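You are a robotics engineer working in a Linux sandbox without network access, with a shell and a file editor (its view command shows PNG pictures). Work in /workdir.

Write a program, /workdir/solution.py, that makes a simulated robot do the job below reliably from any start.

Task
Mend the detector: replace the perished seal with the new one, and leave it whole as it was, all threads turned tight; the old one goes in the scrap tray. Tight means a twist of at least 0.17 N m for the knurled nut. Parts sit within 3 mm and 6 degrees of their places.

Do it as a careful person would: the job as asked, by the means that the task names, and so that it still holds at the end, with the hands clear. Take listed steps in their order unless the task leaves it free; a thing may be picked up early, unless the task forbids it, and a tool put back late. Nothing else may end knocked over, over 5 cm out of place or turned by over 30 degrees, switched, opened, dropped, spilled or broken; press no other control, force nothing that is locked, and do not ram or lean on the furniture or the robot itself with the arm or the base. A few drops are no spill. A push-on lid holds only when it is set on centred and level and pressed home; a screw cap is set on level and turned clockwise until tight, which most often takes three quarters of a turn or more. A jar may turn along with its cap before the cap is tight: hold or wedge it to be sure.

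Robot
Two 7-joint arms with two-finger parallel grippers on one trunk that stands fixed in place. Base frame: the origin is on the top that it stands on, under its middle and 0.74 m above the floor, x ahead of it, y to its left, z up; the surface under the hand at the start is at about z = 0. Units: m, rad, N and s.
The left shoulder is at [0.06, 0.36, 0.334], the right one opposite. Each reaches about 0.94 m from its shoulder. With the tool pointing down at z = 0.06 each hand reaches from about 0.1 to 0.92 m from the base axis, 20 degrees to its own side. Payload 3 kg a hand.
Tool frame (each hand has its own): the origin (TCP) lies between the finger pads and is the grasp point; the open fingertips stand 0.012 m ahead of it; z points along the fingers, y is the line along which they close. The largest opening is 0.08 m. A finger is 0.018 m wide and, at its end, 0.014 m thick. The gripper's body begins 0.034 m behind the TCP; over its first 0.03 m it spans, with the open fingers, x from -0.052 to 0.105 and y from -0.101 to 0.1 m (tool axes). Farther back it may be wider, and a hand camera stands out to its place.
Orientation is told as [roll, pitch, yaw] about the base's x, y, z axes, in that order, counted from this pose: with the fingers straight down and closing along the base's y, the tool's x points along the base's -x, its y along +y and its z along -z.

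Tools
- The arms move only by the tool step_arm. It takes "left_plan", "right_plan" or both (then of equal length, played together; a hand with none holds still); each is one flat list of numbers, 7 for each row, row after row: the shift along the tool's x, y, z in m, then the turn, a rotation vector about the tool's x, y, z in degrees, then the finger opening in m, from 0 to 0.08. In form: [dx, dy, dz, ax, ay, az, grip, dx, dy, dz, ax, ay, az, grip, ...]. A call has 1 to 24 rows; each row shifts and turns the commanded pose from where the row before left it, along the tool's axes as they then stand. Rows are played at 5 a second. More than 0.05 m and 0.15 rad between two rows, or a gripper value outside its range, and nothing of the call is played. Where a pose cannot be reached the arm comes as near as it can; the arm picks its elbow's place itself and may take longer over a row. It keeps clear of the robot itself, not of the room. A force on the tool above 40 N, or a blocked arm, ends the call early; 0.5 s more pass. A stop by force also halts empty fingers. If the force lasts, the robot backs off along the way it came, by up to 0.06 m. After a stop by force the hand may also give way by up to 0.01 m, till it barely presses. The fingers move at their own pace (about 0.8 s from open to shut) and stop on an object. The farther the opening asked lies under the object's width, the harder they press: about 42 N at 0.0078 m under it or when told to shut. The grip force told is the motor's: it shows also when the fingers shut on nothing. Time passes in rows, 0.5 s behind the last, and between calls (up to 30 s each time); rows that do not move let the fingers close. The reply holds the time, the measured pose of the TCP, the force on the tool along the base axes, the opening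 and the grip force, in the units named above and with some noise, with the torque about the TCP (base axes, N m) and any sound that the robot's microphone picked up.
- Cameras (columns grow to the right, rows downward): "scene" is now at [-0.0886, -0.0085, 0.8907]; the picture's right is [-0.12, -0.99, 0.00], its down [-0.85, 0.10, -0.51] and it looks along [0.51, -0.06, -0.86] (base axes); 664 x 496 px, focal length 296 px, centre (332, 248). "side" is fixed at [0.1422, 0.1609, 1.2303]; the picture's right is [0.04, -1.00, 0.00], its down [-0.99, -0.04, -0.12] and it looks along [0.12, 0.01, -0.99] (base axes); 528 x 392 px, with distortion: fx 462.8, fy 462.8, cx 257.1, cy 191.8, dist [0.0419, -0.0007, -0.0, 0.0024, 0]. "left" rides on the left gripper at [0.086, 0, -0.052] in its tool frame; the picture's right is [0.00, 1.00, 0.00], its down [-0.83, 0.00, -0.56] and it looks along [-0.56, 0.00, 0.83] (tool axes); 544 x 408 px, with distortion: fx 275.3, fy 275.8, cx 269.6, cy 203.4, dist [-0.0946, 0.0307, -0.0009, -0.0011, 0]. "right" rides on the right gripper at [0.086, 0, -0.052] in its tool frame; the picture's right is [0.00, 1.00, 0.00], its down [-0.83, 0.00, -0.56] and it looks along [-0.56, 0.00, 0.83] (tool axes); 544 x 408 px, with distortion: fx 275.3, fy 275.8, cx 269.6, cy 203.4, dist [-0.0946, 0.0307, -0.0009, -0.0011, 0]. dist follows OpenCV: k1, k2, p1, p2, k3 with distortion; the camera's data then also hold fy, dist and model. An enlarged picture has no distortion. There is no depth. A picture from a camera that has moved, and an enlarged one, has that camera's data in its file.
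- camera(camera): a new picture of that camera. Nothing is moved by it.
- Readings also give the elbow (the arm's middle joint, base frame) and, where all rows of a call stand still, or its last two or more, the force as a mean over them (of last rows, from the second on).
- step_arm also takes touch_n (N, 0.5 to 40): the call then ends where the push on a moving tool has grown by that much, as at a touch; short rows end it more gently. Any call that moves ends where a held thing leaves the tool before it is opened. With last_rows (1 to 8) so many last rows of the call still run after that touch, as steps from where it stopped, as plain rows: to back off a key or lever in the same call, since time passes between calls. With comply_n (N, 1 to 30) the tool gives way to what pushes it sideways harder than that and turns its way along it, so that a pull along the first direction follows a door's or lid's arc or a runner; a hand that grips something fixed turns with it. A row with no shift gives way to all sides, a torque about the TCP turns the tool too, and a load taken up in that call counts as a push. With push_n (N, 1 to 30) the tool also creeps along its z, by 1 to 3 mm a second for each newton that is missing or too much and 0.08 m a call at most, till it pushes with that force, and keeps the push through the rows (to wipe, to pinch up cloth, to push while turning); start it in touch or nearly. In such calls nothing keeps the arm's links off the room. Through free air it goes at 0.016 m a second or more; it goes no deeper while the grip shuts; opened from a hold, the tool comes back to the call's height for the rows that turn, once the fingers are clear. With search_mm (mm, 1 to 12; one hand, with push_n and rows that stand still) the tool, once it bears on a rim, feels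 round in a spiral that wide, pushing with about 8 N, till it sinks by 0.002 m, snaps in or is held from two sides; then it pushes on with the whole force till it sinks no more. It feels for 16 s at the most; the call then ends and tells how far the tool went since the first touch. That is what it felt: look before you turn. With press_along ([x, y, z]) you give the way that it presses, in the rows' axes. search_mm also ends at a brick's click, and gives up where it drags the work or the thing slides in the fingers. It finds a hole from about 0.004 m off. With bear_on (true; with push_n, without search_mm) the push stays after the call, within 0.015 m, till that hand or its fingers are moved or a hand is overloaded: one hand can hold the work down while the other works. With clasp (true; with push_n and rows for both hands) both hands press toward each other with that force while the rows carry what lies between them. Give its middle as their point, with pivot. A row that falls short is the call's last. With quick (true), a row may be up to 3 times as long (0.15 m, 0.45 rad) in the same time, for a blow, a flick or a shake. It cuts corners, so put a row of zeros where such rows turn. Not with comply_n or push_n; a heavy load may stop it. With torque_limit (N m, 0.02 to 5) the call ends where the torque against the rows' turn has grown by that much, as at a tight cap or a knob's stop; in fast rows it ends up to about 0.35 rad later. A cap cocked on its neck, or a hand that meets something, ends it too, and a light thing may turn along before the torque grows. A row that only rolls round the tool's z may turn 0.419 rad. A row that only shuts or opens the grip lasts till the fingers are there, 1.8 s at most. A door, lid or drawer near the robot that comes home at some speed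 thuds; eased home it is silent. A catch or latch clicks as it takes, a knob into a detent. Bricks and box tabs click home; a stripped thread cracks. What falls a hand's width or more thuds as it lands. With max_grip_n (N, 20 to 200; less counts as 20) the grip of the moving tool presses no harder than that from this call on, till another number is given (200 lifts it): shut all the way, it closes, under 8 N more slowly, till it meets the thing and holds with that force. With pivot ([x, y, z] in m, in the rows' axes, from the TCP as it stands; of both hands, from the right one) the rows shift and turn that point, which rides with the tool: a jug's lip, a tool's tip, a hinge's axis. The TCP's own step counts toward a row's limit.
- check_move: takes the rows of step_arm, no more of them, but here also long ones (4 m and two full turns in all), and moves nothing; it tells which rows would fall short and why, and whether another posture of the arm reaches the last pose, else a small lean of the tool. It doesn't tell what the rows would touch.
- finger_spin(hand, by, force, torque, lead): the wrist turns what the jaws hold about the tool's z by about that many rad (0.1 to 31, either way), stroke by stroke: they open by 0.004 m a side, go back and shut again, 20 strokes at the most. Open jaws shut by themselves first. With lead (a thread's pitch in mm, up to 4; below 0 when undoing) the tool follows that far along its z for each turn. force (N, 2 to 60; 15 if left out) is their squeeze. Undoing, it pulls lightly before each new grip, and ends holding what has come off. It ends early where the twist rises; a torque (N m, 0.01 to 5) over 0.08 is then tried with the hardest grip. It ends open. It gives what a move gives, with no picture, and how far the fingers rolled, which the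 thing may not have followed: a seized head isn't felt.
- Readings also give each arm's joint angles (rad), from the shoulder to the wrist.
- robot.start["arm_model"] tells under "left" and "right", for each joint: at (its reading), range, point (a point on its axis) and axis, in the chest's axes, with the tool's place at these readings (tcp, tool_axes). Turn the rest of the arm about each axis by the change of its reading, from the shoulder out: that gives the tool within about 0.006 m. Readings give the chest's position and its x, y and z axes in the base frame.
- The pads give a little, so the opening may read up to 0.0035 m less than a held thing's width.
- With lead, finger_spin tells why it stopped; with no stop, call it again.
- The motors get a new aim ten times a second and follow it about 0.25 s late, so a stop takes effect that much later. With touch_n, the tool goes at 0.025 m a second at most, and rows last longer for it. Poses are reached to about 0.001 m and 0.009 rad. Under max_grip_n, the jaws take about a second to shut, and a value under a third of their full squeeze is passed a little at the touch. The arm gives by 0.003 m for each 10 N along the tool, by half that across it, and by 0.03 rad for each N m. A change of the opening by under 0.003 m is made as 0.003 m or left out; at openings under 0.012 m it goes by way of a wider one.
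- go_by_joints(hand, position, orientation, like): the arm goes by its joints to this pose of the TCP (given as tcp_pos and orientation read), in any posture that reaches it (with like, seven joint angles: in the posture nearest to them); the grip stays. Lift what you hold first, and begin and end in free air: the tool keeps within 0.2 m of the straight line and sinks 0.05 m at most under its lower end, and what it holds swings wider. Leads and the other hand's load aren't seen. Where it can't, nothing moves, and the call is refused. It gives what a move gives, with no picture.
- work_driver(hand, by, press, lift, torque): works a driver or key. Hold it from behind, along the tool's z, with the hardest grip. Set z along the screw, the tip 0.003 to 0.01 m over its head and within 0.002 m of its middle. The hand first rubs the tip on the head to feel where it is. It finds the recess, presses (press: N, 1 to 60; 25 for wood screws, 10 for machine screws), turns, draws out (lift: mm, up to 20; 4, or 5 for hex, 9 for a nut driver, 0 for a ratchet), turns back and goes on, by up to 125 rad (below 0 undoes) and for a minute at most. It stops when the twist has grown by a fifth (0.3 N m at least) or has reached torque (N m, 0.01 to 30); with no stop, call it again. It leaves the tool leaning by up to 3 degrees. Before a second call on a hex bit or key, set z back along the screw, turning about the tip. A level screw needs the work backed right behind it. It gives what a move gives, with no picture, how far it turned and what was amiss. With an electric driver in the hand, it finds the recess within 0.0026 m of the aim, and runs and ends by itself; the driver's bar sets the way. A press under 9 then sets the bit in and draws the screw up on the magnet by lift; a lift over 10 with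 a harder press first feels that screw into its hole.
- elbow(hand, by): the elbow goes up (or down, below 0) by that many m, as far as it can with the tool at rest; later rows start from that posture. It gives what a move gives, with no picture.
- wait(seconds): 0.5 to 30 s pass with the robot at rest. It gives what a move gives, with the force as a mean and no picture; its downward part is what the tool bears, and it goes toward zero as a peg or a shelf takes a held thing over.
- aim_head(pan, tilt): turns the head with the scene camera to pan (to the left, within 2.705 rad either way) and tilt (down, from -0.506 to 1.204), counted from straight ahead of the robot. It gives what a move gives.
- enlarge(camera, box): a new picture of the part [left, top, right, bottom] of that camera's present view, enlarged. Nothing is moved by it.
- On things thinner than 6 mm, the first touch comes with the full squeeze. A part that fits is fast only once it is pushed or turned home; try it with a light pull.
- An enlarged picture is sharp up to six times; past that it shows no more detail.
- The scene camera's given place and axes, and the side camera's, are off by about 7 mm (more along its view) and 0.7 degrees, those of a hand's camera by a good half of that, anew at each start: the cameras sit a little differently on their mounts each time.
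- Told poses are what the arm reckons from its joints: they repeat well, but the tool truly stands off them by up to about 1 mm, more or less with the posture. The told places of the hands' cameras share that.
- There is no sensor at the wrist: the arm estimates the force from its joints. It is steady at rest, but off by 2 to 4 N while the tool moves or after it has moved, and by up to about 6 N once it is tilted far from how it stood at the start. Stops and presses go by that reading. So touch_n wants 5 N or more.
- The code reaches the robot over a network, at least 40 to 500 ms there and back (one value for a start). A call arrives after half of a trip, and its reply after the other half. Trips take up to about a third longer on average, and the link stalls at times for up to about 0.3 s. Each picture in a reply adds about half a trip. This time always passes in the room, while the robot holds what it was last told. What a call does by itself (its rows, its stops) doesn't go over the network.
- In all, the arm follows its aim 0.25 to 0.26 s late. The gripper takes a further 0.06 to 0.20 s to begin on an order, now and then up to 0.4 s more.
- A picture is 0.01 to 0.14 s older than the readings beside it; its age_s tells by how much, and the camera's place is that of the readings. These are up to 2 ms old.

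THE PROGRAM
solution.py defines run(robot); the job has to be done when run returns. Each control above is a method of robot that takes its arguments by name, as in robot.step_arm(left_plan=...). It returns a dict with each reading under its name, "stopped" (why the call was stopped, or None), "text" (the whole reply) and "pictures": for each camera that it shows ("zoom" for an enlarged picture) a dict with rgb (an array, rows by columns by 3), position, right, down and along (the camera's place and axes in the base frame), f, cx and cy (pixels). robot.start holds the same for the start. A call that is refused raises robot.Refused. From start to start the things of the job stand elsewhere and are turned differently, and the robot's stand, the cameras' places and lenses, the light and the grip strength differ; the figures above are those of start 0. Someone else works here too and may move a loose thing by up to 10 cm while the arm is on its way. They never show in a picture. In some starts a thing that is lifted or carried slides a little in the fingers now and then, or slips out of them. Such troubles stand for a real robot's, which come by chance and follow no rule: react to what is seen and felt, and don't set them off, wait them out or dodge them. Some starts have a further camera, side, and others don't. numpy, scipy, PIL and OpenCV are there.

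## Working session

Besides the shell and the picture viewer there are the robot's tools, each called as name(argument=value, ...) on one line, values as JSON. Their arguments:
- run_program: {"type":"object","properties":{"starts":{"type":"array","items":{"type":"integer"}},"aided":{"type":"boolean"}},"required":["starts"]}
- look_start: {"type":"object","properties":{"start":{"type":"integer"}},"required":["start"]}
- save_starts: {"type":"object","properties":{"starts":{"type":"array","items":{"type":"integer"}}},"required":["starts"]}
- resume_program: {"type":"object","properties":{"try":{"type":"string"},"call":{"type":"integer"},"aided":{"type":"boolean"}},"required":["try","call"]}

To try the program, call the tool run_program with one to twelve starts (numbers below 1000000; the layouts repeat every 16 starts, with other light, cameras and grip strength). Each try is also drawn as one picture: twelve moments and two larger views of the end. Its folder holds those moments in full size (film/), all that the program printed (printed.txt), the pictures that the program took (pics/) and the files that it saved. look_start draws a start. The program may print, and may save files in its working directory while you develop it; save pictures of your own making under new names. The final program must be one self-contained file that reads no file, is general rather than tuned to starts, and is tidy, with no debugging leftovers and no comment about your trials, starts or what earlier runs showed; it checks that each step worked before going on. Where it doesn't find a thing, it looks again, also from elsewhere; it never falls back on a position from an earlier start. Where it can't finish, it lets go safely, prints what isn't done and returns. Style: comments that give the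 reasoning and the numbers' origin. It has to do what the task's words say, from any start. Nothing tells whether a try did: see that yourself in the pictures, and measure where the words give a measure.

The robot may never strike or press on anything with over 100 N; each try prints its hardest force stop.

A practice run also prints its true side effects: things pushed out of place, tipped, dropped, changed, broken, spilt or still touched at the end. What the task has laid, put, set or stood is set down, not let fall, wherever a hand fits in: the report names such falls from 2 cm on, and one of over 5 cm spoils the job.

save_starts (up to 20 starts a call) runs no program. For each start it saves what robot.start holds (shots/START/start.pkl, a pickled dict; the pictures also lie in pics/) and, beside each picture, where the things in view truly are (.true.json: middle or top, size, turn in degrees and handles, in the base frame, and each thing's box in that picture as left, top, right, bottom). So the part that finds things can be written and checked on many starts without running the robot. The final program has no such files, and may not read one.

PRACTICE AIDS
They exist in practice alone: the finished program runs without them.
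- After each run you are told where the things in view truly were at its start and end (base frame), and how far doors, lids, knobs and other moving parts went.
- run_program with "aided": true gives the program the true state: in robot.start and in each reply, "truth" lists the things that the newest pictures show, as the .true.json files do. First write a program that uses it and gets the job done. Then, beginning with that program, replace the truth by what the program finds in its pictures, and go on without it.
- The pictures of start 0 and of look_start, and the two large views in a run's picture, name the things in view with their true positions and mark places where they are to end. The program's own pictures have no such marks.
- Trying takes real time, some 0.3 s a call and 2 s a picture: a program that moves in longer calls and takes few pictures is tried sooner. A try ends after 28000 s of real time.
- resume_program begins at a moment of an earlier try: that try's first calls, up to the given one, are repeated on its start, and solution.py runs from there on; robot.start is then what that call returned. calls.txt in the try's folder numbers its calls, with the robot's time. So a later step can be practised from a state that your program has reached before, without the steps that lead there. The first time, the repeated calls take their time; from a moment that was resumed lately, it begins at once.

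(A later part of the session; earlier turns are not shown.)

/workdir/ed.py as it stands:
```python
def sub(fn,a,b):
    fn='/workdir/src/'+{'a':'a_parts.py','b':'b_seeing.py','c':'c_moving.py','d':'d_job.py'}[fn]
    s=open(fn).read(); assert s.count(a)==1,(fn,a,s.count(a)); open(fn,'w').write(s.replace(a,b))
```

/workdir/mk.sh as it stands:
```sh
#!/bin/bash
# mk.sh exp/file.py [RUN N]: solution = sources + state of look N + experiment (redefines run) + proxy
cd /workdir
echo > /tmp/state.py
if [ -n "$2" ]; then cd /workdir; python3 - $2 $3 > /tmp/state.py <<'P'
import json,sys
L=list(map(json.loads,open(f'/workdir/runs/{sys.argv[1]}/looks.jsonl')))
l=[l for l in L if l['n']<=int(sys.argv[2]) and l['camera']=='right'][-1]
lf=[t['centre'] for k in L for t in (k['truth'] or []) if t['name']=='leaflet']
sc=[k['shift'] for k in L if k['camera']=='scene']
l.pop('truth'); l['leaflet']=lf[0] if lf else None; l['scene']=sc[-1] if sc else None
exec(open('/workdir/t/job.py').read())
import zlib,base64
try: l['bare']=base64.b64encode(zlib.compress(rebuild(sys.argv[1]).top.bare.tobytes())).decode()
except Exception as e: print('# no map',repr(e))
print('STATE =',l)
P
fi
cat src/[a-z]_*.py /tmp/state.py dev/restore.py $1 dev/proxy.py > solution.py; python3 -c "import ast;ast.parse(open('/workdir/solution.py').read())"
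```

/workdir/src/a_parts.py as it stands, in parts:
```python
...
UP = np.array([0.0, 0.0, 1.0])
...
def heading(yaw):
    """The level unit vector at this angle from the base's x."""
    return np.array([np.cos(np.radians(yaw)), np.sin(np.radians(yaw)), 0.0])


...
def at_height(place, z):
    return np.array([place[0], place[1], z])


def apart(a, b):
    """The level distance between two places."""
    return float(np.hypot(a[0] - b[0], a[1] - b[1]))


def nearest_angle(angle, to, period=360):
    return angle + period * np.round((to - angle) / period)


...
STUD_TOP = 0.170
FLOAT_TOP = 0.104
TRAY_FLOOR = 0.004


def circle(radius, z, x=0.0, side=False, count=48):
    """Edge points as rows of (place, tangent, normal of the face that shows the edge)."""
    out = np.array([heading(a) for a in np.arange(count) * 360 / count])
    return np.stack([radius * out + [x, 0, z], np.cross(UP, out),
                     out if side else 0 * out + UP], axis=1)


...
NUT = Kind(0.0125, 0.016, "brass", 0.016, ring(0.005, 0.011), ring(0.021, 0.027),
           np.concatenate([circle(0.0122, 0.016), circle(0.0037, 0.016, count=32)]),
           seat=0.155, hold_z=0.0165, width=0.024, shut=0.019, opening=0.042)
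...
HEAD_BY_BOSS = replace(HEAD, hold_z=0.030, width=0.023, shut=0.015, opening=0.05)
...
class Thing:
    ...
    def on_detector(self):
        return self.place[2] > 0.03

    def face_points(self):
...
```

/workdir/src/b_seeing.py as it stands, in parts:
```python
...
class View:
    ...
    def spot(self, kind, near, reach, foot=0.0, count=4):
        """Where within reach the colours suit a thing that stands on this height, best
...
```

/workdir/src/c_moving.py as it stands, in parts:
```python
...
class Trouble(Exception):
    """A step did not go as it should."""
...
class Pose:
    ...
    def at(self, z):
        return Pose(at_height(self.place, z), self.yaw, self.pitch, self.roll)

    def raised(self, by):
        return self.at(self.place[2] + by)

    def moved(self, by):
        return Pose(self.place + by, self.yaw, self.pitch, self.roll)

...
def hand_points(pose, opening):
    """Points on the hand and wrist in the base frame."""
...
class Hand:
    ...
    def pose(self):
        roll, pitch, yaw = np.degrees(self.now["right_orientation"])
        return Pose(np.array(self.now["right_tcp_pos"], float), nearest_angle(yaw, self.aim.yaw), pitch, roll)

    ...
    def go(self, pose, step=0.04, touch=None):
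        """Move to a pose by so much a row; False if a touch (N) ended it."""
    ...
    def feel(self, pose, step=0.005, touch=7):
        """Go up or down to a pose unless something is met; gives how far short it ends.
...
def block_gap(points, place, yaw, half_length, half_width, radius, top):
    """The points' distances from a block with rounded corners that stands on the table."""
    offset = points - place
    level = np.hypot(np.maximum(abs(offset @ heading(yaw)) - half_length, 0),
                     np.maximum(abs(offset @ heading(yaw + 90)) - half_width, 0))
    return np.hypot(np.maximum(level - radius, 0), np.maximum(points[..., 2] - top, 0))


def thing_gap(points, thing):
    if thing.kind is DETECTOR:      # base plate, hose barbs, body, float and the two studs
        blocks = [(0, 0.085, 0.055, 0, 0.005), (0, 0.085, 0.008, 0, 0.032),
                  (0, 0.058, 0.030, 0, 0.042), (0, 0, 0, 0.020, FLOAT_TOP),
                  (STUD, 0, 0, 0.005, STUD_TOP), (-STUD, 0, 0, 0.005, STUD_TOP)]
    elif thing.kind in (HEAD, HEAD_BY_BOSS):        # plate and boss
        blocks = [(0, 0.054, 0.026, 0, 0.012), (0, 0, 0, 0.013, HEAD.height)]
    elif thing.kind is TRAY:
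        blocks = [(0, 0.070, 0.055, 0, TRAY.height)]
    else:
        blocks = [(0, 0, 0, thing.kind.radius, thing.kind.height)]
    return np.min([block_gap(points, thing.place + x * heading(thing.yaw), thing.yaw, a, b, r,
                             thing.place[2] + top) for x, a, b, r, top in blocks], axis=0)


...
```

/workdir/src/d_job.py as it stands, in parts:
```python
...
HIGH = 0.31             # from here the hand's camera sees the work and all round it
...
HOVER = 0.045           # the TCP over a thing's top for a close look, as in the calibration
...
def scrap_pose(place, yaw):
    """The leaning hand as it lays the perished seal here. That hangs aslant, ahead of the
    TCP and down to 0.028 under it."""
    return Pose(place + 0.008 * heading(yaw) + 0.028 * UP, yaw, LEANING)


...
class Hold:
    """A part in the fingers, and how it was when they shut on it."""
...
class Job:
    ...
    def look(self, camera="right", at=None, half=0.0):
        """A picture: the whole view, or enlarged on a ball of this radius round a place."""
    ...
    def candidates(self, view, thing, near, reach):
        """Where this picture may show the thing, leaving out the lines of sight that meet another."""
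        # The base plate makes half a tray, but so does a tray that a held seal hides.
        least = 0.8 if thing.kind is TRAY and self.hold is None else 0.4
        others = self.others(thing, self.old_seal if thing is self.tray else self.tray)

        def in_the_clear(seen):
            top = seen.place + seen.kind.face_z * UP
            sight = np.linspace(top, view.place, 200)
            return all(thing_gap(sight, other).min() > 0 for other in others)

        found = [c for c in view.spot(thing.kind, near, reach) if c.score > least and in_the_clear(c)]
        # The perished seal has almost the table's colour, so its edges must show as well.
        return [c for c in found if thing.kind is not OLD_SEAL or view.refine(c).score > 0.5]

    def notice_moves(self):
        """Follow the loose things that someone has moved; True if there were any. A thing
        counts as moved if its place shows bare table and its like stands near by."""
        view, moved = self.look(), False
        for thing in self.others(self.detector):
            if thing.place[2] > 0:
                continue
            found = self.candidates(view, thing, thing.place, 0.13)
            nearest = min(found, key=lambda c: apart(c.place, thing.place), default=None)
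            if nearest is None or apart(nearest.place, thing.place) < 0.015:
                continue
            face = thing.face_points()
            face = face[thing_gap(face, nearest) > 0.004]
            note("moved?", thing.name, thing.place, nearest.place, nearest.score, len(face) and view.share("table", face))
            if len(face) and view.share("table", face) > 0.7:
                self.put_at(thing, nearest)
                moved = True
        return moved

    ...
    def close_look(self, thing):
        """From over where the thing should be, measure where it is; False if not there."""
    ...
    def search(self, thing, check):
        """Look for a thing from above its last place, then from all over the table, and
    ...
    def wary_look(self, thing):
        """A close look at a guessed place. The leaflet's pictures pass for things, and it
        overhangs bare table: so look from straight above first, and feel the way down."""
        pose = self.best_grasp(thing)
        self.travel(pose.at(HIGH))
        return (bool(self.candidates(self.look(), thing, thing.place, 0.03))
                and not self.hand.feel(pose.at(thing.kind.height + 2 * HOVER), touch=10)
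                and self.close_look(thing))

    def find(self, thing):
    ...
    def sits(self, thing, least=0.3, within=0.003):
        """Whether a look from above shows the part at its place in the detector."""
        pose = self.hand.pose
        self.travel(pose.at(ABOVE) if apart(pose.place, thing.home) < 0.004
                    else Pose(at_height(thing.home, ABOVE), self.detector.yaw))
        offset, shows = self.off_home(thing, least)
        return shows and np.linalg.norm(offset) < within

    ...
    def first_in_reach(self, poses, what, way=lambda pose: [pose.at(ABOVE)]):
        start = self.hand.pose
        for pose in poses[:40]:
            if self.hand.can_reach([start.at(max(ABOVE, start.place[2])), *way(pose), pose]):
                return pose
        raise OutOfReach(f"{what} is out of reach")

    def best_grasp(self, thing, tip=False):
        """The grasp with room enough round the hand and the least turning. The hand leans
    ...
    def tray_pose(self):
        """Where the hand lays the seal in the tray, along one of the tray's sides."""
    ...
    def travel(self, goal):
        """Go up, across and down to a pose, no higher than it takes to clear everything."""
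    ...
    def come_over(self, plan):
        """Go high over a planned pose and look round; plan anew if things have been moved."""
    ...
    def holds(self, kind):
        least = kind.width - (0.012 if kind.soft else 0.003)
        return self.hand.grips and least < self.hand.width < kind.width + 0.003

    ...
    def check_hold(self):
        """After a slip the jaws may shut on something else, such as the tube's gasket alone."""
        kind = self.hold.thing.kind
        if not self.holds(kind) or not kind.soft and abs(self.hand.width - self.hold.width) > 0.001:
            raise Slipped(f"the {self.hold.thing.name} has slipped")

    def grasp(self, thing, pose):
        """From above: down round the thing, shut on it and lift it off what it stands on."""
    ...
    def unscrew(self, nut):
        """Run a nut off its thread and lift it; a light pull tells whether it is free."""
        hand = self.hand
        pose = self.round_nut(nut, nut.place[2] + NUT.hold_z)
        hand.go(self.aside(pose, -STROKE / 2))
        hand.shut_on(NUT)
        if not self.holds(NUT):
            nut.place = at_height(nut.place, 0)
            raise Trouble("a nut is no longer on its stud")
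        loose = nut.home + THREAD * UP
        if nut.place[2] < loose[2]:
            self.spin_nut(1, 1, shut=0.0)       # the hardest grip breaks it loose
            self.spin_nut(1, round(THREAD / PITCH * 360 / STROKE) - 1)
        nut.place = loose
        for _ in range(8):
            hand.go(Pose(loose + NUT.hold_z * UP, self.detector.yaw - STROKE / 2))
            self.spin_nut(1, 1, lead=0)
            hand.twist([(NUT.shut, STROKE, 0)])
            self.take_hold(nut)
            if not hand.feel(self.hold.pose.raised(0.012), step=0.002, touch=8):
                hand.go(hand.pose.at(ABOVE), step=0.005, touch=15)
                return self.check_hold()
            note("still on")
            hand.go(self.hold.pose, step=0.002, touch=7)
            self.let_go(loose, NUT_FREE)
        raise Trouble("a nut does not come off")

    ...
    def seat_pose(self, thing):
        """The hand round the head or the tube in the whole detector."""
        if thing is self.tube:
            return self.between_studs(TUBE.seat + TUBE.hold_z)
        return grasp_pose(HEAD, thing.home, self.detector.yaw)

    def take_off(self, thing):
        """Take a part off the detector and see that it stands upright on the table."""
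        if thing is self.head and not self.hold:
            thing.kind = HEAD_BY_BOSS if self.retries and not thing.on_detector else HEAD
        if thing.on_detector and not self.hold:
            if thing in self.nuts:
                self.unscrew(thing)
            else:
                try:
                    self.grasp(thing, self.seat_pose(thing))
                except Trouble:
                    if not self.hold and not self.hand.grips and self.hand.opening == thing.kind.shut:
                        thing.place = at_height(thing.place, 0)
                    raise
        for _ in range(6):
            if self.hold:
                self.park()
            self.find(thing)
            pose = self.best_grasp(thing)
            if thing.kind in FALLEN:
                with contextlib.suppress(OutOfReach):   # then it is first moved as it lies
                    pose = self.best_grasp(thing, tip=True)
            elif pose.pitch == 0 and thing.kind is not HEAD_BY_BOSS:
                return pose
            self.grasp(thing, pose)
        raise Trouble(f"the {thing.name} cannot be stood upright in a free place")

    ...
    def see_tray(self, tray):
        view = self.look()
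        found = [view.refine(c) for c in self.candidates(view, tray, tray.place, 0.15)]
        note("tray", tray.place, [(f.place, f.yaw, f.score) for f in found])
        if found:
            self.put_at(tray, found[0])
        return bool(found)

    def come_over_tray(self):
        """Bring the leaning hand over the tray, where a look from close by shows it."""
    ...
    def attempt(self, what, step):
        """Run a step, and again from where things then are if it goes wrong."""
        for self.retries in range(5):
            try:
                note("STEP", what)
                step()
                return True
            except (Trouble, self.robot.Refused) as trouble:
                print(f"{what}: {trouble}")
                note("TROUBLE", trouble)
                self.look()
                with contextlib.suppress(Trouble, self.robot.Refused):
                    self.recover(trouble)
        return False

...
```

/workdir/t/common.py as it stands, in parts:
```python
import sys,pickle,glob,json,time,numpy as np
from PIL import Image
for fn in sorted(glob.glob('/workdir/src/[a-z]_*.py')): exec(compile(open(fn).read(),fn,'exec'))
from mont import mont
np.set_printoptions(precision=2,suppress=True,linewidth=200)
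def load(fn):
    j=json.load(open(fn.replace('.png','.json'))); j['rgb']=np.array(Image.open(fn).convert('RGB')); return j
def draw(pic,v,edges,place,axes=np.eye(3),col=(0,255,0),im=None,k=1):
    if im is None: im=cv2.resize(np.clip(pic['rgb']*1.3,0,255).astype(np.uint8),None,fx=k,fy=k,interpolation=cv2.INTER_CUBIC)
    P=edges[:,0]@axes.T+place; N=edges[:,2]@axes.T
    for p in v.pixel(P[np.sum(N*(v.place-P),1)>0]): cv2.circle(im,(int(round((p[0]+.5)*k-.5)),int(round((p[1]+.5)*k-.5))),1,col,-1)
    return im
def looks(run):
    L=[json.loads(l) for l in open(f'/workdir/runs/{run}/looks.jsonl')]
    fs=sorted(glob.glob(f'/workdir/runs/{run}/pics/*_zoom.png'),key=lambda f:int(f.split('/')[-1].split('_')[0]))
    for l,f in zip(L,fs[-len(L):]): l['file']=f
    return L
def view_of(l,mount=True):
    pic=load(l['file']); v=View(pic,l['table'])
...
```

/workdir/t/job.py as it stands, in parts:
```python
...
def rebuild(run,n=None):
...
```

```bash
cd /workdir; cp -r src /tmp/src_before_080; cat ed.py; python3 - <<'P'
from ed import sub
sub('a','''FLOAT_TOP = 0.104
''','''FLOAT_TOP = 0.104
BASE_PLATE = 0.006                          # the top of the plate that the detector stands on
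''')
sub('a','''        return self.place[2] > 0.03
''','''        return self.place[2] > 0.03 and apart(self.place, self.home) < 0.01
''')
sub('c','''        blocks = [(0, 0.085, 0.055, 0, 0.005), (0,''','''        blocks = [(0, 0.085, 0.055, 0, BASE_PLATE - 0.002), (0,''')
sub('d','''        found = [c for c in view.spot(thing.kind, near, reach) if c.score > least and in_the_clear(c)]
''','''        found = view.spot(thing.kind, near, reach)
        if thing in self.nuts:
            found = self.nuts_on_detector(view, found, near, reach)
        found = [c for c in found if c.score > least and in_the_clear(c)]
''')
sub('d','''    def notice_moves(self):''','''    def nuts_on_detector(self, view, found, near, reach):
        """A nut that has fallen may also lie on the base plate, or on the head beside a stud."""
        detector = self.detector
        for nut in found:
            if block_gap(nut.place, detector.place, detector.yaw, 0.089, 0.059, 0, 0) == 0:
                sight = view.place - nut.place - NUT.height * UP
                nut.place = at_height(nut.place + sight * BASE_PLATE / sight[2], BASE_PLATE)
        if not self.head.on_detector:
            return found
        return found + [nut for nut in view.spot(NUT, detector.place, 0.06, NUT.seat)
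                        if apart(nut.place, near) < reach
                        and min(apart(nut.place, stud.home) for stud in self.nuts) > 0.01]

    def notice_moves(self):''')
sub('d','''        pose = self.best_grasp(thing)
        self.travel(pose.at(HIGH))
        return (bool(self.candidates(self.look(), thing, thing.place, 0.03))
                and not self.hand.feel(pose.at(thing.kind.height + 2 * HOVER), touch=10)
''','''        pose = self.best_grasp(thing)
        with contextlib.suppress(OutOfReach):   # by the other shoulder the arm ends a little short
            self.travel(pose.at(HIGH))
        return (bool(self.candidates(self.look(), thing, thing.place, 0.03))
                and not self.hand.feel(pose.at(thing.place[2] + thing.kind.height + 2 * HOVER), touch=10)
''')
sub('d','''            if thing in self.nuts:
                self.unscrew(thing)
            else:
                try:
                    self.grasp(thing, self.seat_pose(thing))
                except Trouble:
                    if not self.hold and not self.hand.grips and self.hand.opening == thing.kind.shut:
                        thing.place = at_height(thing.place, 0)
                    raise
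''','''            try:
                if thing in self.nuts:
                    self.unscrew(thing)
                else:
                    self.grasp(thing, self.seat_pose(thing))
            except Trouble:
                if not self.hold:       # its place is in doubt: look for it before the next try
                    thing.place = at_height(thing.place, 0)
                raise
''')
sub('d','''            elif pose.pitch == 0 and thing.kind is not HEAD_BY_BOSS:''','''            elif pose.pitch == 0 and thing.place[2] == 0 and thing.kind is not HEAD_BY_BOSS:''')
sub('d','''            nut.place = at_height(nut.place, 0)
            raise Trouble("a nut is no longer on its stud")''','''            raise Trouble("a nut is no longer on its stud")''')
sub('d','for self.retries in range(5):','for self.retries in range(8):')
P
```

```text
def sub(fn,a,b):
    fn='/workdir/src/'+{'a':'a_parts.py','b':'b_seeing.py','c':'c_moving.py','d':'d_job.py'}[fn]
    s=open(fn).read(); assert s.count(a)==1,(fn,a,s.count(a)); open(fn,'w').write(s.replace(a,b))
```

```bash
cd /workdir; grep -h " sits " runs/06[0-9]_*/log.txt | python3 -c "
import sys,re,collections,numpy as np
D=collections.defaultdict(list)
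for l in sys.stdin:
    m=re.match(r'N \d+ t=\S+ sits (.*) \[(.*)\] (\S+) (\S+) (\S+)',l)
    if m:
        o=np.array(m[2].split(),float)
        if np.linalg.norm(o)<3 and float(m[5])>.3: D[m[1]].append(float(m[4]))
for k,v in D.items(): print(k,len(v),np.percentile(v,[0,5,25,50,100]).round(2))
"; grep -h "TROUBLE" runs/0[56][0-9]_*/log.txt | cut -d' ' -f5- | cut -c1-70 | sort | uniq -c | sort -rn
```

```text
perished seal 32 [0.4  0.41 0.53 0.57 0.66]
new seal 30 [0.39 0.4  0.65 0.67 0.72]
sight tube 22 [0.88 0.91 0.93 0.95 0.98]
vent head 44 [0.69 0.73 0.77 0.81 0.92]
knurled nut 132 [0.48 0.54 0.61 0.68 0.89]
      7 the new seal is not to be found
      6 the new seal does not lie on its seat
      6 a part has slipped out of the fingers
      5 the pictures of the detector do not agree
      2 the new seal is not on the float
      2 stopped in row 2 (right hand): the force on the tool passed its limit 
      1 the scrap tray is not where it was seen
      1 the perished seal is out of reach
      1 the perished seal is not to be seen in the tray
      1 the perished seal has slipped
      1 the hand met something on the way down to the tray
      1 a pose was out of reach
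```

```bash
cd /workdir; grep -l "do not agree" runs/*/log.txt; grep -h " calib " runs/06[0-9]_*/log.txt runs/07[0-9]_*/log.txt | awk '{print $NF}' | sort -n | tr '\n' ' '; python3 - <<'P'
from ed import sub
sub('d','''        """Measure where a loose thing is. One that has fallen may be anywhere, even on its seat."""
        with contextlib.suppress(OutOfReach):
            if self.close_look(thing):
                return
        if self.sits(thing, 0.5, 0.012):
            thing.place = thing.home
            raise Trouble(f"the {thing.name} has fallen onto the detector")
        self.search(thing, self.wary_look)
''','''        """Measure where a loose thing is. One that has fallen may be anywhere, even on its
        seat: if it shows there, or nowhere else, the next try feels for it there."""
        with contextlib.suppress(OutOfReach):
            if self.close_look(thing):
                return
        if self.sits(thing, 0.5, 0.012) or not self.search(thing, self.wary_look):
            thing.place = thing.home
            raise Trouble(f"the {thing.name} is not to be found on the table")
''')
sub('d','''        run the check on each likely place until one holds."""''','''        run the check on each likely place until one holds; False if none does."""''')
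sub('d','''                    if confirmed:
                        return
        raise Trouble(f"the {thing.name} is not to be found")
''','''                    if confirmed:
                        return True
        return False
''')
sub('d','''                self.search(thing, lambda _: True)
''','''                if not self.search(thing, lambda _: True):
                    raise Trouble(f"the {thing.name} is not to be found")
''')
sub('d','''    def keep_room(self):''','''    def beside_tray(self):
        """Where the hand comes down to the tray. A held seal is carried in low from 0.13
        aside, if there is room: from high up, it would fall in and not be laid there."""
        over = self.tray_pose().at(OVER_RIM)

        def room(pose):
            points = np.concatenate([hand_points(pose, 0.058), pose.place + circle(0.035, -0.028)[:, 0]])
            return min(self.room(points + share * (over.place - pose.place), self.tray)
                       for share in (0, 0.25, 0.5, 0.75))

        # From these sides the camera has the tray in view.
        poses = [over.moved(0.13 * heading(over.yaw + side)) for side in range(-90, 91, 30)]
        poses = sorted((pose for pose in poses if self.hold and room(pose) > 0.012),
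                       key=lambda pose: apart(pose.place, self.detector.place))
        return self.first_in_reach(poses + [over], "the scrap tray")

    def keep_room(self):''')
sub('d','''TIPPING = (-22.0''','''OVER_RIM = 0.06         # the TCP where that seal passes 0.01 over the tray's rim
TIPPING = (-22.0''')
sub('d','''        """Bring the leaning hand over the tray, where a look from close by shows it."""
        for _ in range(3):
            pose, expected = self.come_over(self.tray_pose), self.tray.place
            self.hand.go(pose.at(0.13), step=0.03)
            if not self.see_tray(self.tray):
                self.search(self.tray, self.see_tray)
            elif apart(self.tray.place, expected) < 0.012:
                return
''','''        """Bring the leaning hand to the tray, where a look from close by shows it."""
        for _ in range(3):
            pose, expected = self.come_over(self.beside_tray), self.tray.place
            self.hand.go(pose.at(0.14), step=0.03)
            if not self.see_tray(self.tray):
                self.search(self.tray, self.see_tray)
            elif apart(self.tray.place, expected) < 0.012:
                return pose
''')
sub('d','''            self.come_over_tray()
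            pose = self.tray_pose()
            self.travel(pose.at(0.13))
            hand.go(pose.raised(0.028), step=0.02)
            self.check_hold()
''','''            beside = self.come_over_tray()
            pose = scrap_pose(at_height(self.tray.place, TRAY_FLOOR),
                              nearest_angle(self.tray.yaw, beside.yaw, 90))
            hand.go(beside, step=0.02)
            hand.go(pose.at(OVER_RIM), step=0.02)
            self.check_hold()
''')
P
grep -n "search(" src/d_job.py
```

```text
runs/062_start52/log.txt
inf inf inf inf inf 0.1769 0.2275 0.2507 0.2731 0.2917 0.2944 0.2953 0.2985 0.2992 0.3206 0.3219 0.3394 0.3468 0.3685 0.3737 0.3794 0.3866 0.3874 0.3879 0.3926 0.3955 0.3978 0.399 0.401 0.4011 0.4112 0.4132 0.4147 0.44 0.4468 0.453 0.4782 0.4791 0.4842 0.4862 0.4862 0.494 0.5024 0.5028 0.529 0.53 0.5463 0.5584 0.5778 0.5873 0.5947 0.7439 172:    def search(self, thing, check):
220:        if self.sits(thing, 0.5, 0.012) or not self.search(thing, self.wary_look):
289:                if not self.search(thing, lambda _: True):
869:                self.search(self.tray, self.see_tray)
```

```bash
cd /workdir; python3 - <<'P'
from ed import sub
sub('d','''OVER_RIM = 0.06         # the TCP where that seal passes 0.01 over the tray's rim''','''OVER_RIM = 0.065        # the TCP where that seal passes 0.015 over the tray's rim''')
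P
(cat exp/e20.py; echo "SEED=1") > /tmp/e20s.py; ./mk.sh /tmp/e20s.py; cat > /tmp/chk.py <<'P'
exec(open('/workdir/t/job.py').read())
import glob
for run in sorted(glob.glob('/workdir/runs/064_*')):
    run=run.split('/')[-1]
    L=looks(run); n=[l['n'] for l in L if l['held']=='perished seal'][0]
    job=rebuild(run,n); l=[l for l in L if l['n']==n][-1]
    job.hand.aim=Pose(np.array(l['place']),*l['angles']); job.hold=Hold(job.old_seal,job.hand.aim,.036)
    t=time.time(); p=job.beside_tray(); o=job.tray_pose()
    print(run,job.detector.place[:2],job.tray.place[:2],p.place[:2],round(p.yaw),'off',round(apart(p.place,o.place),3),round(time.time()-t,2))
P
python3 /tmp/chk.py
```

```text
064_start52 [0.33 0.14] [ 0.46 -0.1 ] [ 0.58 -0.04] -60 off 0.13 0.03
064_start60 [0.33 0.14] [ 0.25 -0.2 ] [ 0.35 -0.13] -52 off 0.13 0.03
064_start61 [0.26 0.07] [ 0.13 -0.08] [ 0.21 -0.19] 30 off 0.13 0.03
064_start62 [0.18 0.19] [ 0.16 -0.17] [ 0.18 -0.03] 52 off 0.13 0.03
064_start63 [0.33 0.14] [ 0.29 -0.2 ] [ 0.43 -0.21] -60 off 0.13 0.03
064_start64 [0.33 0.14] [ 0.47 -0.23] [ 0.54 -0.12] -30 off 0.13 0.03
064_start65 [0.23 0.14] [ 0.25 -0.23] [ 0.34 -0.13] -38 off 0.13 0.03
064_start66 [0.19 0.19] [ 0.24 -0.21] [ 0.28 -0.09] -15 off 0.13 0.03
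064_start67 [0.33 0.14] [ 0.31 -0.23] [ 0.32 -0.1 ] 0 off 0.13 0.03
064_start68 [0.34 0.14] [ 0.46 -0.1 ] [ 0.34 -0.16] -68 off 0.13 0.03
064_start69 [0.33 0.14] [ 0.24 -0.08] [ 0.36 -0.04] -38 off 0.13 0.03
064_start70 [0.34 0.14] [ 0.4 -0.2] [ 0.46 -0.08] -22 off 0.13 0.03
```

run_program(starts=[19,21,23,26,32,33,34,36,39,40,41,45], aided=true)

```text
start 19: the program ran to its end; ended at 912 s after 554 calls; force stops 0; side effects: none; picture: runs/080_start19/film.png
truly, at the start (base frame, m): detector float middle [0.335, 0.14, 0.073], turned -90.0 degrees; seal middle [0.186, -0.046, 0.006], turned -38.0 degrees; sight tube middle [0.335, 0.14, 0.094], turned -90.0 degrees; vent head middle [0.335, 0.14, 0.164], turned -90.0 degrees; knurled nut middle [0.335, 0.181, 0.163], turned -90.0 degrees; knurled nut middle [0.335, 0.099, 0.163], turned -90.0 degrees; perished seal middle [0.335, 0.14, 0.048], turned -90.0 degrees; scrap tray top [0.31, -0.226, 0.004], turned -92.0 degrees; leaflet middle [0.506, 0.461, 0.133], turned -102.0 degrees
truly, at the end (base frame, m): detector float middle [0.336, 0.139, 0.073], turned -90.0 degrees; seal middle [0.335, 0.141, 0.048], turned -54.0 degrees; sight tube middle [0.335, 0.141, 0.094], turned -90.0 degrees; vent head middle [0.335, 0.139, 0.164], turned -90.0 degrees; knurled nut middle [0.335, 0.181, 0.163], turned -180.0 degrees; knurled nut middle [0.335, 0.099, 0.163], turned 102.0 degrees; perished seal middle [0.31, -0.226, 0.01], turned -47.0 degrees; scrap tray top [0.31, -0.226, 0.004], turned -92.0 degrees; leaflet middle [0.506, 0.461, 0.133], turned -102.0 degrees
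vent head on: test drop
second nut on: test drop
second nut on: a nut is no longer on its stud
second nut on: the knurled nut is not to be found on the table
second nut on: a nut is no longer on its stud
DONE ['vent head on', 'second nut on']

start 21: the program ran to its end; ended at 782 s after 577 calls; force stops 0; side effects: none; picture: runs/080_start21/film.png
truly, at the start (base frame, m): detector float middle [0.335, 0.14, 0.073], turned -90.0 degrees; seal middle [0.201, 0.096, 0.006], turned -109.0 degrees; sight tube middle [0.335, 0.14, 0.094], turned -90.0 degrees; vent head middle [0.335, 0.14, 0.164], turned -90.0 degrees; knurled nut middle [0.335, 0.181, 0.163], turned -90.0 degrees; knurled nut middle [0.335, 0.099, 0.163], turned -90.0 degrees; perished seal middle [0.335, 0.14, 0.048], turned -90.0 degrees; scrap tray top [0.238, -0.081, 0.004], turned -129.0 degrees; leaflet middle [0.543, 0.429, 0.133], turned -90.0 degrees
truly, at the end (base frame, m): detector float middle [0.336, 0.139, 0.073], turned -90.0 degrees; seal middle [0.335, 0.14, 0.048], turned -100.0 degrees; sight tube middle [0.335, 0.139, 0.094], turned -15.0 degrees; vent head middle [0.335, 0.14, 0.164], turned -90.0 degrees; knurled nut middle [0.335, 0.181, 0.163], turned 12.0 degrees; knurled nut middle [0.395, -0.198, 0.008], turned -72.0 degrees; perished seal middle [0.245, -0.085, 0.01], turned -84.0 degrees; scrap tray top [0.238, -0.081, 0.004], turned -129.0 degrees; scrap tray middle [0.238, -0.081, 0.011], turned -129.0 degrees
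second nut off: test drop
second nut on: a part has slipped out of the fingers
first nut on: test drop
first nut on: a nut is no longer on its stud
first nut on: a pose was out of reach
first nut on: a pose was out of reach
first nut on: a pose was out of reach
first nut on: a pose was out of reach
first nut on: a pose was out of reach
first nut on: a pose was out of reach
FAILED first nut on

start 23: the program ran to its end; ended at 742 s after 443 calls; force stops 0; side effects: none; picture: runs/080_start23/film.png
truly, at the start (base frame, m): detector float middle [0.235, 0.09, 0.073], turned -90.0 degrees; seal middle [0.319, 0.058, 0.006], turned 2.0 degrees; sight tube middle [0.235, 0.09, 0.094], turned -90.0 degrees; vent head middle [0.235, 0.09, 0.164], turned -90.0 degrees; knurled nut middle [0.235, 0.131, 0.163], turned -90.0 degrees; knurled nut middle [0.235, 0.049, 0.163], turned -90.0 degrees; perished seal middle [0.235, 0.09, 0.048], turned -90.0 degrees; scrap tray top [0.356, -0.121, 0.004], turned 94.0 degrees; leaflet middle [0.468, 0.362, 0.133], turned -89.0 degrees
truly, at the end (base frame, m): detector float middle [0.235, 0.09, 0.073], turned -90.0 degrees; seal middle [0.319, 0.058, 0.006], turned 2.0 degrees; sight tube middle [0.235, 0.09, 0.094], turned -90.0 degrees; top gasket middle [0.235, 0.09, 0.136], turned -90.0 degrees; vent head middle [0.235, 0.09, 0.164], turned -90.0 degrees; knurled nut middle [0.169, 0.099, 0.008], turned -38.0 degrees; knurled nut middle [0.21, -0.06, 0.008], turned 59.0 degrees; perished seal middle [0.235, 0.09, 0.048], turned -90.0 degrees; scrap tray top [0.356, -0.121, 0.004], turned 94.0 degrees; scrap tray middle [0.356, -0.121, 0.011], turned 94.0 degrees; door lever middle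 [0.722, 0.961, 0.281], turned to -0.0 degrees (shut 0.0, open 40.0)
truly, parts that move: door lever turns from 0 (shut) to 40 (open) degrees: -0 at the start, -0 to -0 on the way, -0 at the end
second nut off: test drop
second nut off: the knurled nut is not to be found on the table
second nut off: a nut is no longer on its stud
second nut off: the knurled nut is not to be found on the table
second nut off: a nut is no longer on its stud
second nut off: the knurled nut is not to be found on the table
second nut off: a nut is no longer on its stud
second nut off: the knurled nut is not to be found on the table
FAILED second nut off

start 26: the program ran to its end; ended at 915 s after 470 calls; force stops 0; side effects: none; picture: runs/080_start26/film.png
truly, at the start (base frame, m): detector float middle [0.335, 0.14, 0.073], turned -90.0 degrees; seal middle [0.436, 0.147, 0.006], turned -113.0 degrees; sight tube middle [0.335, 0.14, 0.094], turned -90.0 degrees; vent head middle [0.335, 0.14, 0.164], turned -90.0 degrees; knurled nut middle [0.335, 0.181, 0.163], turned -90.0 degrees; knurled nut middle [0.335, 0.099, 0.163], turned -90.0 degrees; perished seal middle [0.335, 0.14, 0.048], turned -90.0 degrees; scrap tray top [0.394, -0.249, 0.004], turned -51.0 degrees; leaflet middle [0.606, 0.392, 0.133], turned -94.0 degrees; scrap tray middle [0.394, -0.249, 0.011], turned -51.0 degrees
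truly, at the end (base frame, m): detector float middle [0.335, 0.141, 0.073], turned -90.0 degrees; seal middle [0.335, 0.14, 0.048], turned -154.0 degrees; sight tube middle [0.335, 0.14, 0.094], turned -87.0 degrees; vent head middle [0.335, 0.14, 0.164], turned -90.0 degrees; knurled nut middle [0.335, 0.181, 0.163], turned -90.0 degrees; knurled nut middle [0.335, 0.099, 0.163], turned 116.0 degrees; perished seal middle [0.394, -0.249, 0.01], turned -96.0 degrees; scrap tray top [0.394, -0.249, 0.004], turned -51.0 degrees; leaflet middle [0.606, 0.392, 0.133], turned -94.0 degrees
second nut off: test drop
second nut on: test drop
DONE ['second nut off', 'second nut on']

start 32: the program ran to its end; ended at 853 s after 505 calls; force stops 0; side effects: none; picture: runs/080_start32/film.png
truly, at the start (base frame, m): detector float middle [0.335, 0.14, 0.073], turned -90.0 degrees; seal middle [0.379, -0.017, 0.006], turned -127.0 degrees; sight tube middle [0.335, 0.14, 0.094], turned -90.0 degrees; vent head middle [0.335, 0.14, 0.164], turned -90.0 degrees; knurled nut middle [0.335, 0.181, 0.163], turned -90.0 degrees; knurled nut middle [0.335, 0.099, 0.163], turned -90.0 degrees; perished seal middle [0.335, 0.14, 0.048], turned -90.0 degrees; scrap tray top [0.459, -0.23, 0.004], turned -122.0 degrees; scrap tray middle [0.459, -0.23, 0.011], turned -122.0 degrees; leaflet middle [0.572, 0.515, 0.133], turned -81.0 degrees
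truly, at the end (base frame, m): detector float middle [0.335, 0.14, 0.073], turned -90.0 degrees; seal middle [0.334, 0.091, 0.048], turned 180.0 degrees; sight tube middle [0.21, 0.015, 0.04], turned -82.0 degrees; top gasket middle [0.211, 0.014, 0.084], turned -79.0 degrees; vent head middle [0.185, 0.191, 0.021], turned -148.0 degrees; knurled nut middle [0.46, 0.04, 0.008], turned 164.0 degrees; knurled nut middle [0.185, 0.091, 0.008], turned 122.0 degrees; perished seal middle [0.458, -0.229, 0.01], turned -75.0 degrees; scrap tray top [0.459, -0.23, 0.004], turned -122.0 degrees; scrap tray middle [0.459, -0.23, 0.011], turned -122.0 degrees; leaflet middle [0.572, 0.515, 0.133], turned -81.0 degrees
sight tube off: the sight tube has slipped
new seal on: test drop
new seal on: the new seal is not on the float
new seal on: the new seal is not to be found on the table
new seal on: the new seal is not on the float
new seal on: the new seal is not to be found on the table
new seal on: the new seal is not on the float
new seal on: the new seal is not to be found on the table
new seal on: the new seal is not on the float
FAILED new seal on

start 33: the program ran to its end; ended at 1071 s after 743 calls; force stops 0; side effects: fob seal old was dropped, not set down; picture: runs/080_start33/film.png
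truly, at the start (base frame, m): detector float middle [0.235, 0.14, 0.073], turned -90.0 degrees; seal middle [0.188, -0.008, 0.006], turned 86.0 degrees; sight tube middle [0.235, 0.14, 0.094], turned -90.0 degrees; vent head middle [0.235, 0.14, 0.164], turned -90.0 degrees; knurled nut middle [0.235, 0.181, 0.163], turned -90.0 degrees; knurled nut middle [0.235, 0.099, 0.163], turned -90.0 degrees; perished seal middle [0.235, 0.14, 0.048], turned -90.0 degrees; scrap tray top [0.252, -0.234, 0.004], turned -127.0 degrees; leaflet middle [0.501, 0.371, 0.133], turned -82.0 degrees
truly, at the end (base frame, m): detector float middle [0.236, 0.14, 0.073], turned -90.0 degrees; seal middle [0.188, -0.008, 0.006], turned 86.0 degrees; sight tube middle [0.412, 0.09, 0.04], turned -60.0 degrees; top gasket middle [0.413, 0.09, 0.082], turned -62.0 degrees; vent head middle [0.485, -0.01, 0.021], turned -96.0 degrees; knurled nut middle [0.409, -0.084, 0.008], turned 9.0 degrees; knurled nut middle [0.361, 0.04, 0.008], turned 134.0 degrees; perished seal middle [0.364, 0.064, 0.015], turned 10.0 degrees; scrap tray top [0.252, -0.234, 0.004], turned -127.0 degrees; scrap tray middle [0.252, -0.234, 0.011], turned -127.0 degrees
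second nut off: test drop
second nut off: the fingers did not get the knurled nut
sight tube off: a part has slipped out of the fingers
perished seal into the scrap tray: test drop
perished seal into the scrap tray: the perished seal is not to be found on the table
perished seal into the scrap tray: the perished seal is no longer on its seat
perished seal into the scrap tray: the perished seal is not to be found on the table
perished seal into the scrap tray: the perished seal is no longer on its seat
perished seal into the scrap tray: the perished seal is not to be found on the table
perished seal into the scrap tray: the perished seal is no longer on its seat
perished seal into the scrap tray: the perished seal is not to be found on the table
FAILED perished seal into the scrap tray

start 34: the program ran to its end; ended at 980 s after 505 calls; force stops 0; side effects: none; picture: runs/080_start34/film.png
truly, at the start (base frame, m): detector float middle [0.185, 0.19, 0.073], turned -90.0 degrees; seal middle [0.247, 0.027, 0.006], turned -32.0 degrees; sight tube middle [0.185, 0.19, 0.094], turned -90.0 degrees; vent head middle [0.185, 0.19, 0.164], turned -90.0 degrees; knurled nut middle [0.185, 0.231, 0.163], turned -90.0 degrees; knurled nut middle [0.185, 0.149, 0.163], turned -90.0 degrees; perished seal middle [0.185, 0.19, 0.048], turned -90.0 degrees; scrap tray top [0.235, -0.208, 0.004], turned -103.0 degrees; leaflet middle [0.391, 0.514, 0.133], turned -89.0 degrees
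truly, at the end (base frame, m): detector float middle [0.185, 0.19, 0.073], turned -91.0 degrees; seal middle [0.185, 0.19, 0.048], turned -58.0 degrees; sight tube middle [0.185, 0.19, 0.094], turned -89.0 degrees; vent head middle [0.186, 0.19, 0.164], turned 90.0 degrees; knurled nut middle [0.185, 0.231, 0.163], turned 129.0 degrees; knurled nut middle [0.185, 0.149, 0.163], turned -146.0 degrees; perished seal middle [0.244, -0.21, 0.01], turned -58.0 degrees; scrap tray top [0.235, -0.208, 0.004], turned -103.0 degrees; leaflet middle [0.391, 0.514, 0.133], turned -89.0 degrees
second nut off: test drop
vent head off: test drop
perished seal into the scrap tray: the perished seal has slipped
DONE ['vent head off', 'second nut off']

start 36: the program ran to its end; ended at 1167 s after 988 calls; force stops 0; side effects: none; picture: runs/080_start36/film.png
truly, at the start (base frame, m): detector float middle [0.335, 0.14, 0.073], turned -90.0 degrees; seal middle [0.223, -0.002, 0.006], turned 125.0 degrees; sight tube middle [0.335, 0.14, 0.094], turned -90.0 degrees; vent head middle [0.335, 0.14, 0.164], turned -90.0 degrees; knurled nut middle [0.335, 0.181, 0.163], turned -90.0 degrees; knurled nut middle [0.335, 0.099, 0.163], turned -90.0 degrees; perished seal middle [0.335, 0.14, 0.048], turned -90.0 degrees; scrap tray top [0.459, -0.103, 0.004], turned -64.0 degrees; leaflet middle [0.562, 0.325, 0.133], turned -74.0 degrees; scrap tray middle [0.459, -0.103, 0.011], turned -64.0 degrees
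truly, at the end (base frame, m): detector float middle [0.334, 0.14, 0.073], turned -90.0 degrees; seal middle [0.335, 0.139, 0.048], turned 110.0 degrees; sight tube middle [0.335, 0.14, 0.094], turned -90.0 degrees; top gasket middle [0.335, 0.14, 0.136], turned -90.0 degrees; vent head middle [0.232, 0.165, 0.017], turned -100.0 degrees; knurled nut middle [0.336, -0.01, 0.008], turned 31.0 degrees; knurled nut middle [0.185, 0.09, 0.008], turned 73.0 degrees; perished seal middle [0.46, -0.108, 0.01], turned -132.0 degrees; scrap tray top [0.459, -0.103, 0.004], turned -64.0 degrees; scrap tray middle [0.459, -0.103, 0.011], turned -64.0 degrees
perished seal into the scrap tray: a part has slipped out of the fingers
vent head on: test drop
vent head on: the vent head is not to be found on the table
vent head on: the fingers did not get the vent head
vent head on: the vent head is not to be found on the table
vent head on: the fingers did not get the vent head
vent head on: the vent head is not to be found on the table
vent head on: the fingers did not get the vent head
vent head on: the vent head is not to be found on the table
FAILED vent head on

start 39: the program ran to its end; ended at 759 s after 702 calls; force stops 1, the hardest at 40 N; side effects: none; picture: runs/080_start39/film.png
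truly, at the start (base frame, m): detector float middle [0.235, 0.09, 0.073], turned -90.0 degrees; seal middle [0.319, 0.058, 0.006], turned 2.0 degrees; sight tube middle [0.235, 0.09, 0.094], turned -90.0 degrees; vent head middle [0.235, 0.09, 0.164], turned -90.0 degrees; knurled nut middle [0.235, 0.131, 0.163], turned -90.0 degrees; knurled nut middle [0.235, 0.049, 0.163], turned -90.0 degrees; perished seal middle [0.235, 0.09, 0.048], turned -90.0 degrees; scrap tray top [0.356, -0.121, 0.004], turned 94.0 degrees; leaflet middle [0.468, 0.362, 0.133], turned -89.0 degrees; scrap tray middle [0.356, -0.121, 0.011], turned 94.0 degrees
truly, at the end (base frame, m): detector float middle [0.236, 0.089, 0.073], turned -89.0 degrees; seal middle [0.235, 0.09, 0.048], turned -113.0 degrees; sight tube middle [0.235, 0.089, 0.094], turned 3.0 degrees; vent head middle [0.235, 0.09, 0.164], turned -90.0 degrees; knurled nut middle [0.235, 0.131, 0.164], turned 15.0 degrees; knurled nut middle [0.177, -0.07, 0.008], turned 143.0 degrees; perished seal middle [0.356, -0.119, 0.01], turned -124.0 degrees; scrap tray top [0.356, -0.121, 0.004], turned 94.0 degrees; scrap tray middle [0.356, -0.121, 0.011], turned 94.0 degrees; door lever middle [0.722, 0.961, 0.281], turned to -0.0 degrees (shut 0.0, open 40.0)
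truly, parts that move: door lever turns from 0 (shut) to 40 (open) degrees: -0 at the start, -0 to -0 on the way, -0 at the end
first nut off: test drop
perished seal into the scrap tray: stopped in row 11 (right hand): the force on the tool passed its limit at 40 N (the readings are from after the stop); the commanded pose is now the measured one
first nut on: a part has slipped out of the fingers
first nut on: every free place is out of reach
first nut on: every free place is out of reach
first nut on: a pose was out of reach
first nut on: a pose was out of reach
first nut on: a pose was out of reach
first nut on: a pose was out of reach
first nut on: a pose was out of reach
FAILED first nut on

start 40: the program ran to its end; ended at 882 s after 498 calls; force stops 0; side effects: fob seal old was dropped, not set down; picture: runs/080_start40/film.png
truly, at the start (base frame, m): detector float middle [0.285, 0.19, 0.073], turned -90.0 degrees; seal middle [0.359, -0.008, 0.006], turned -118.0 degrees; sight tube middle [0.285, 0.19, 0.094], turned -90.0 degrees; vent head middle [0.285, 0.19, 0.164], turned -90.0 degrees; knurled nut middle [0.285, 0.231, 0.163], turned -90.0 degrees; knurled nut middle [0.285, 0.149, 0.163], turned -90.0 degrees; perished seal middle [0.285, 0.19, 0.048], turned -90.0 degrees; scrap tray top [0.211, -0.176, 0.004], turned -86.0 degrees; leaflet middle [0.54, 0.568, 0.133], turned -84.0 degrees
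truly, at the end (base frame, m): detector float middle [0.285, 0.19, 0.073], turned -89.0 degrees; seal middle [0.359, -0.008, 0.006], turned -118.0 degrees; sight tube middle [0.135, 0.04, 0.04], turned -64.0 degrees; top gasket middle [0.135, 0.041, 0.082], turned -64.0 degrees; vent head middle [0.136, 0.214, 0.021], turned -52.0 degrees; knurled nut middle [0.41, 0.09, 0.008], turned 105.0 degrees; knurled nut middle [0.185, 0.091, 0.008], turned 61.0 degrees; perished seal middle [0.289, 0.144, 0.048], turned -13.0 degrees; scrap tray top [0.211, -0.176, 0.004], turned -86.0 degrees; scrap tray middle [0.211, -0.176, 0.011], turned -86.0 degrees; leaflet middle [0.54, 0.568, 0.133], turned -84.0 degrees
first nut off: test drop
perished seal into the scrap tray: test drop
perished seal into the scrap tray: the perished seal is not to be found on the table
perished seal into the scrap tray: the hand met something on the way down to the perished seal
perished seal into the scrap tray: the hand met something on the way down to the perished seal
perished seal into the scrap tray: the hand met something on the way down to the perished seal
perished seal into the scrap tray: the hand met something on the way down to the perished seal
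perished seal into the scrap tray: the hand met something on the way down to the perished seal
perished seal into the scrap tray: the hand met something on the way down to the perished seal
FAILED perished seal into the scrap tray

start 41: the program ran to its end; ended at 824 s after 552 calls; force stops 0; side effects: none; picture: runs/080_start41/film.png
truly, at the start (base frame, m): seal middle [0.167, -0.024, 0.006], turned -51.0 degrees; sight tube middle [0.135, 0.14, 0.094], turned -90.0 degrees; vent head middle [0.135, 0.14, 0.164], turned -90.0 degrees; knurled nut middle [0.135, 0.181, 0.163], turned -90.0 degrees; knurled nut middle [0.135, 0.099, 0.163], turned -90.0 degrees; perished seal middle [0.135, 0.14, 0.048], turned -90.0 degrees; scrap tray top [0.166, -0.179, 0.004], turned -68.0 degrees; leaflet middle [0.364, 0.443, 0.133], turned -107.0 degrees
truly, at the end (base frame, m): detector float middle [0.135, 0.14, 0.073], turned -90.0 degrees; seal middle [0.167, -0.024, 0.006], turned -51.0 degrees; sight tube middle [0.135, 0.14, 0.094], turned -90.0 degrees; top gasket middle [0.135, 0.14, 0.136], turned -90.0 degrees; vent head middle [0.135, 0.14, 0.164], turned -90.0 degrees; knurled nut middle [0.187, 0.121, 0.014], turned 123.0 degrees; knurled nut middle [0.285, 0.089, 0.008], turned 92.0 degrees; perished seal middle [0.135, 0.14, 0.048], turned -90.0 degrees; scrap tray top [0.166, -0.179, 0.004], turned -68.0 degrees; scrap tray middle [0.166, -0.179, 0.011], turned -68.0 degrees; leaflet middle [0.364, 0.443, 0.133], turned -107.0 degrees
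second nut off: test drop
second nut off: the knurled nut is not to be found on the table
second nut off: a nut is no longer on its stud
second nut off: the knurled nut is not to be found on the table
second nut off: a nut is no longer on its stud
second nut off: the knurled nut is not to be found on the table
second nut off: a nut is no longer on its stud
second nut off: the knurled nut is not to be found on the table
FAILED second nut off

start 45: the program ran to its end; ended at 578 s after 443 calls; force stops 0; side effects: fob nut1 on the floor; picture: runs/080_start45/film.png
truly, at the start (base frame, m): seal middle [0.299, -0.038, 0.006], turned -156.0 degrees; sight tube middle [0.265, 0.074, 0.094], turned -135.0 degrees; vent head middle [0.265, 0.074, 0.164], turned -135.0 degrees; knurled nut middle [0.294, 0.103, 0.163], turned -135.0 degrees; knurled nut middle [0.236, 0.045, 0.163], turned -135.0 degrees; perished seal middle [0.265, 0.074, 0.048], turned -135.0 degrees; scrap tray top [0.138, -0.086, 0.004], turned -148.0 degrees; leaflet middle [0.614, 0.025, 0.133], turned -135.0 degrees
truly, at the end (base frame, m): detector float middle [0.265, 0.074, 0.073], turned -135.0 degrees; seal middle [0.299, -0.038, 0.006], turned -156.0 degrees; sight tube middle [0.265, 0.074, 0.094], turned -135.0 degrees; top gasket middle [0.265, 0.074, 0.135], turned -135.0 degrees; vent head middle [0.265, 0.074, 0.164], turned -135.0 degrees; knurled nut middle [0.294, 0.103, 0.163], turned -135.0 degrees; knurled nut middle [-0.111, -0.496, -0.727], turned 48.0 degrees; perished seal middle [0.265, 0.074, 0.048], turned -135.0 degrees; scrap tray top [0.138, -0.086, 0.004], turned -148.0 degrees; leaflet middle [0.614, 0.025, 0.133], turned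 -135.0 degrees; scrap tray middle [0.138, -0.086, 0.011], turned -148.0 degrees
first nut off: test drop
first nut off: the knurled nut is not to be found on the table
first nut off: a nut is no longer on its stud
first nut off: the knurled nut is not to be found on the table
first nut off: a nut is no longer on its stud
first nut off: the knurled nut is not to be found on the table
first nut off: a nut is no longer on its stud
first nut off: the knurled nut is not to be found on the table
FAILED first nut off
```

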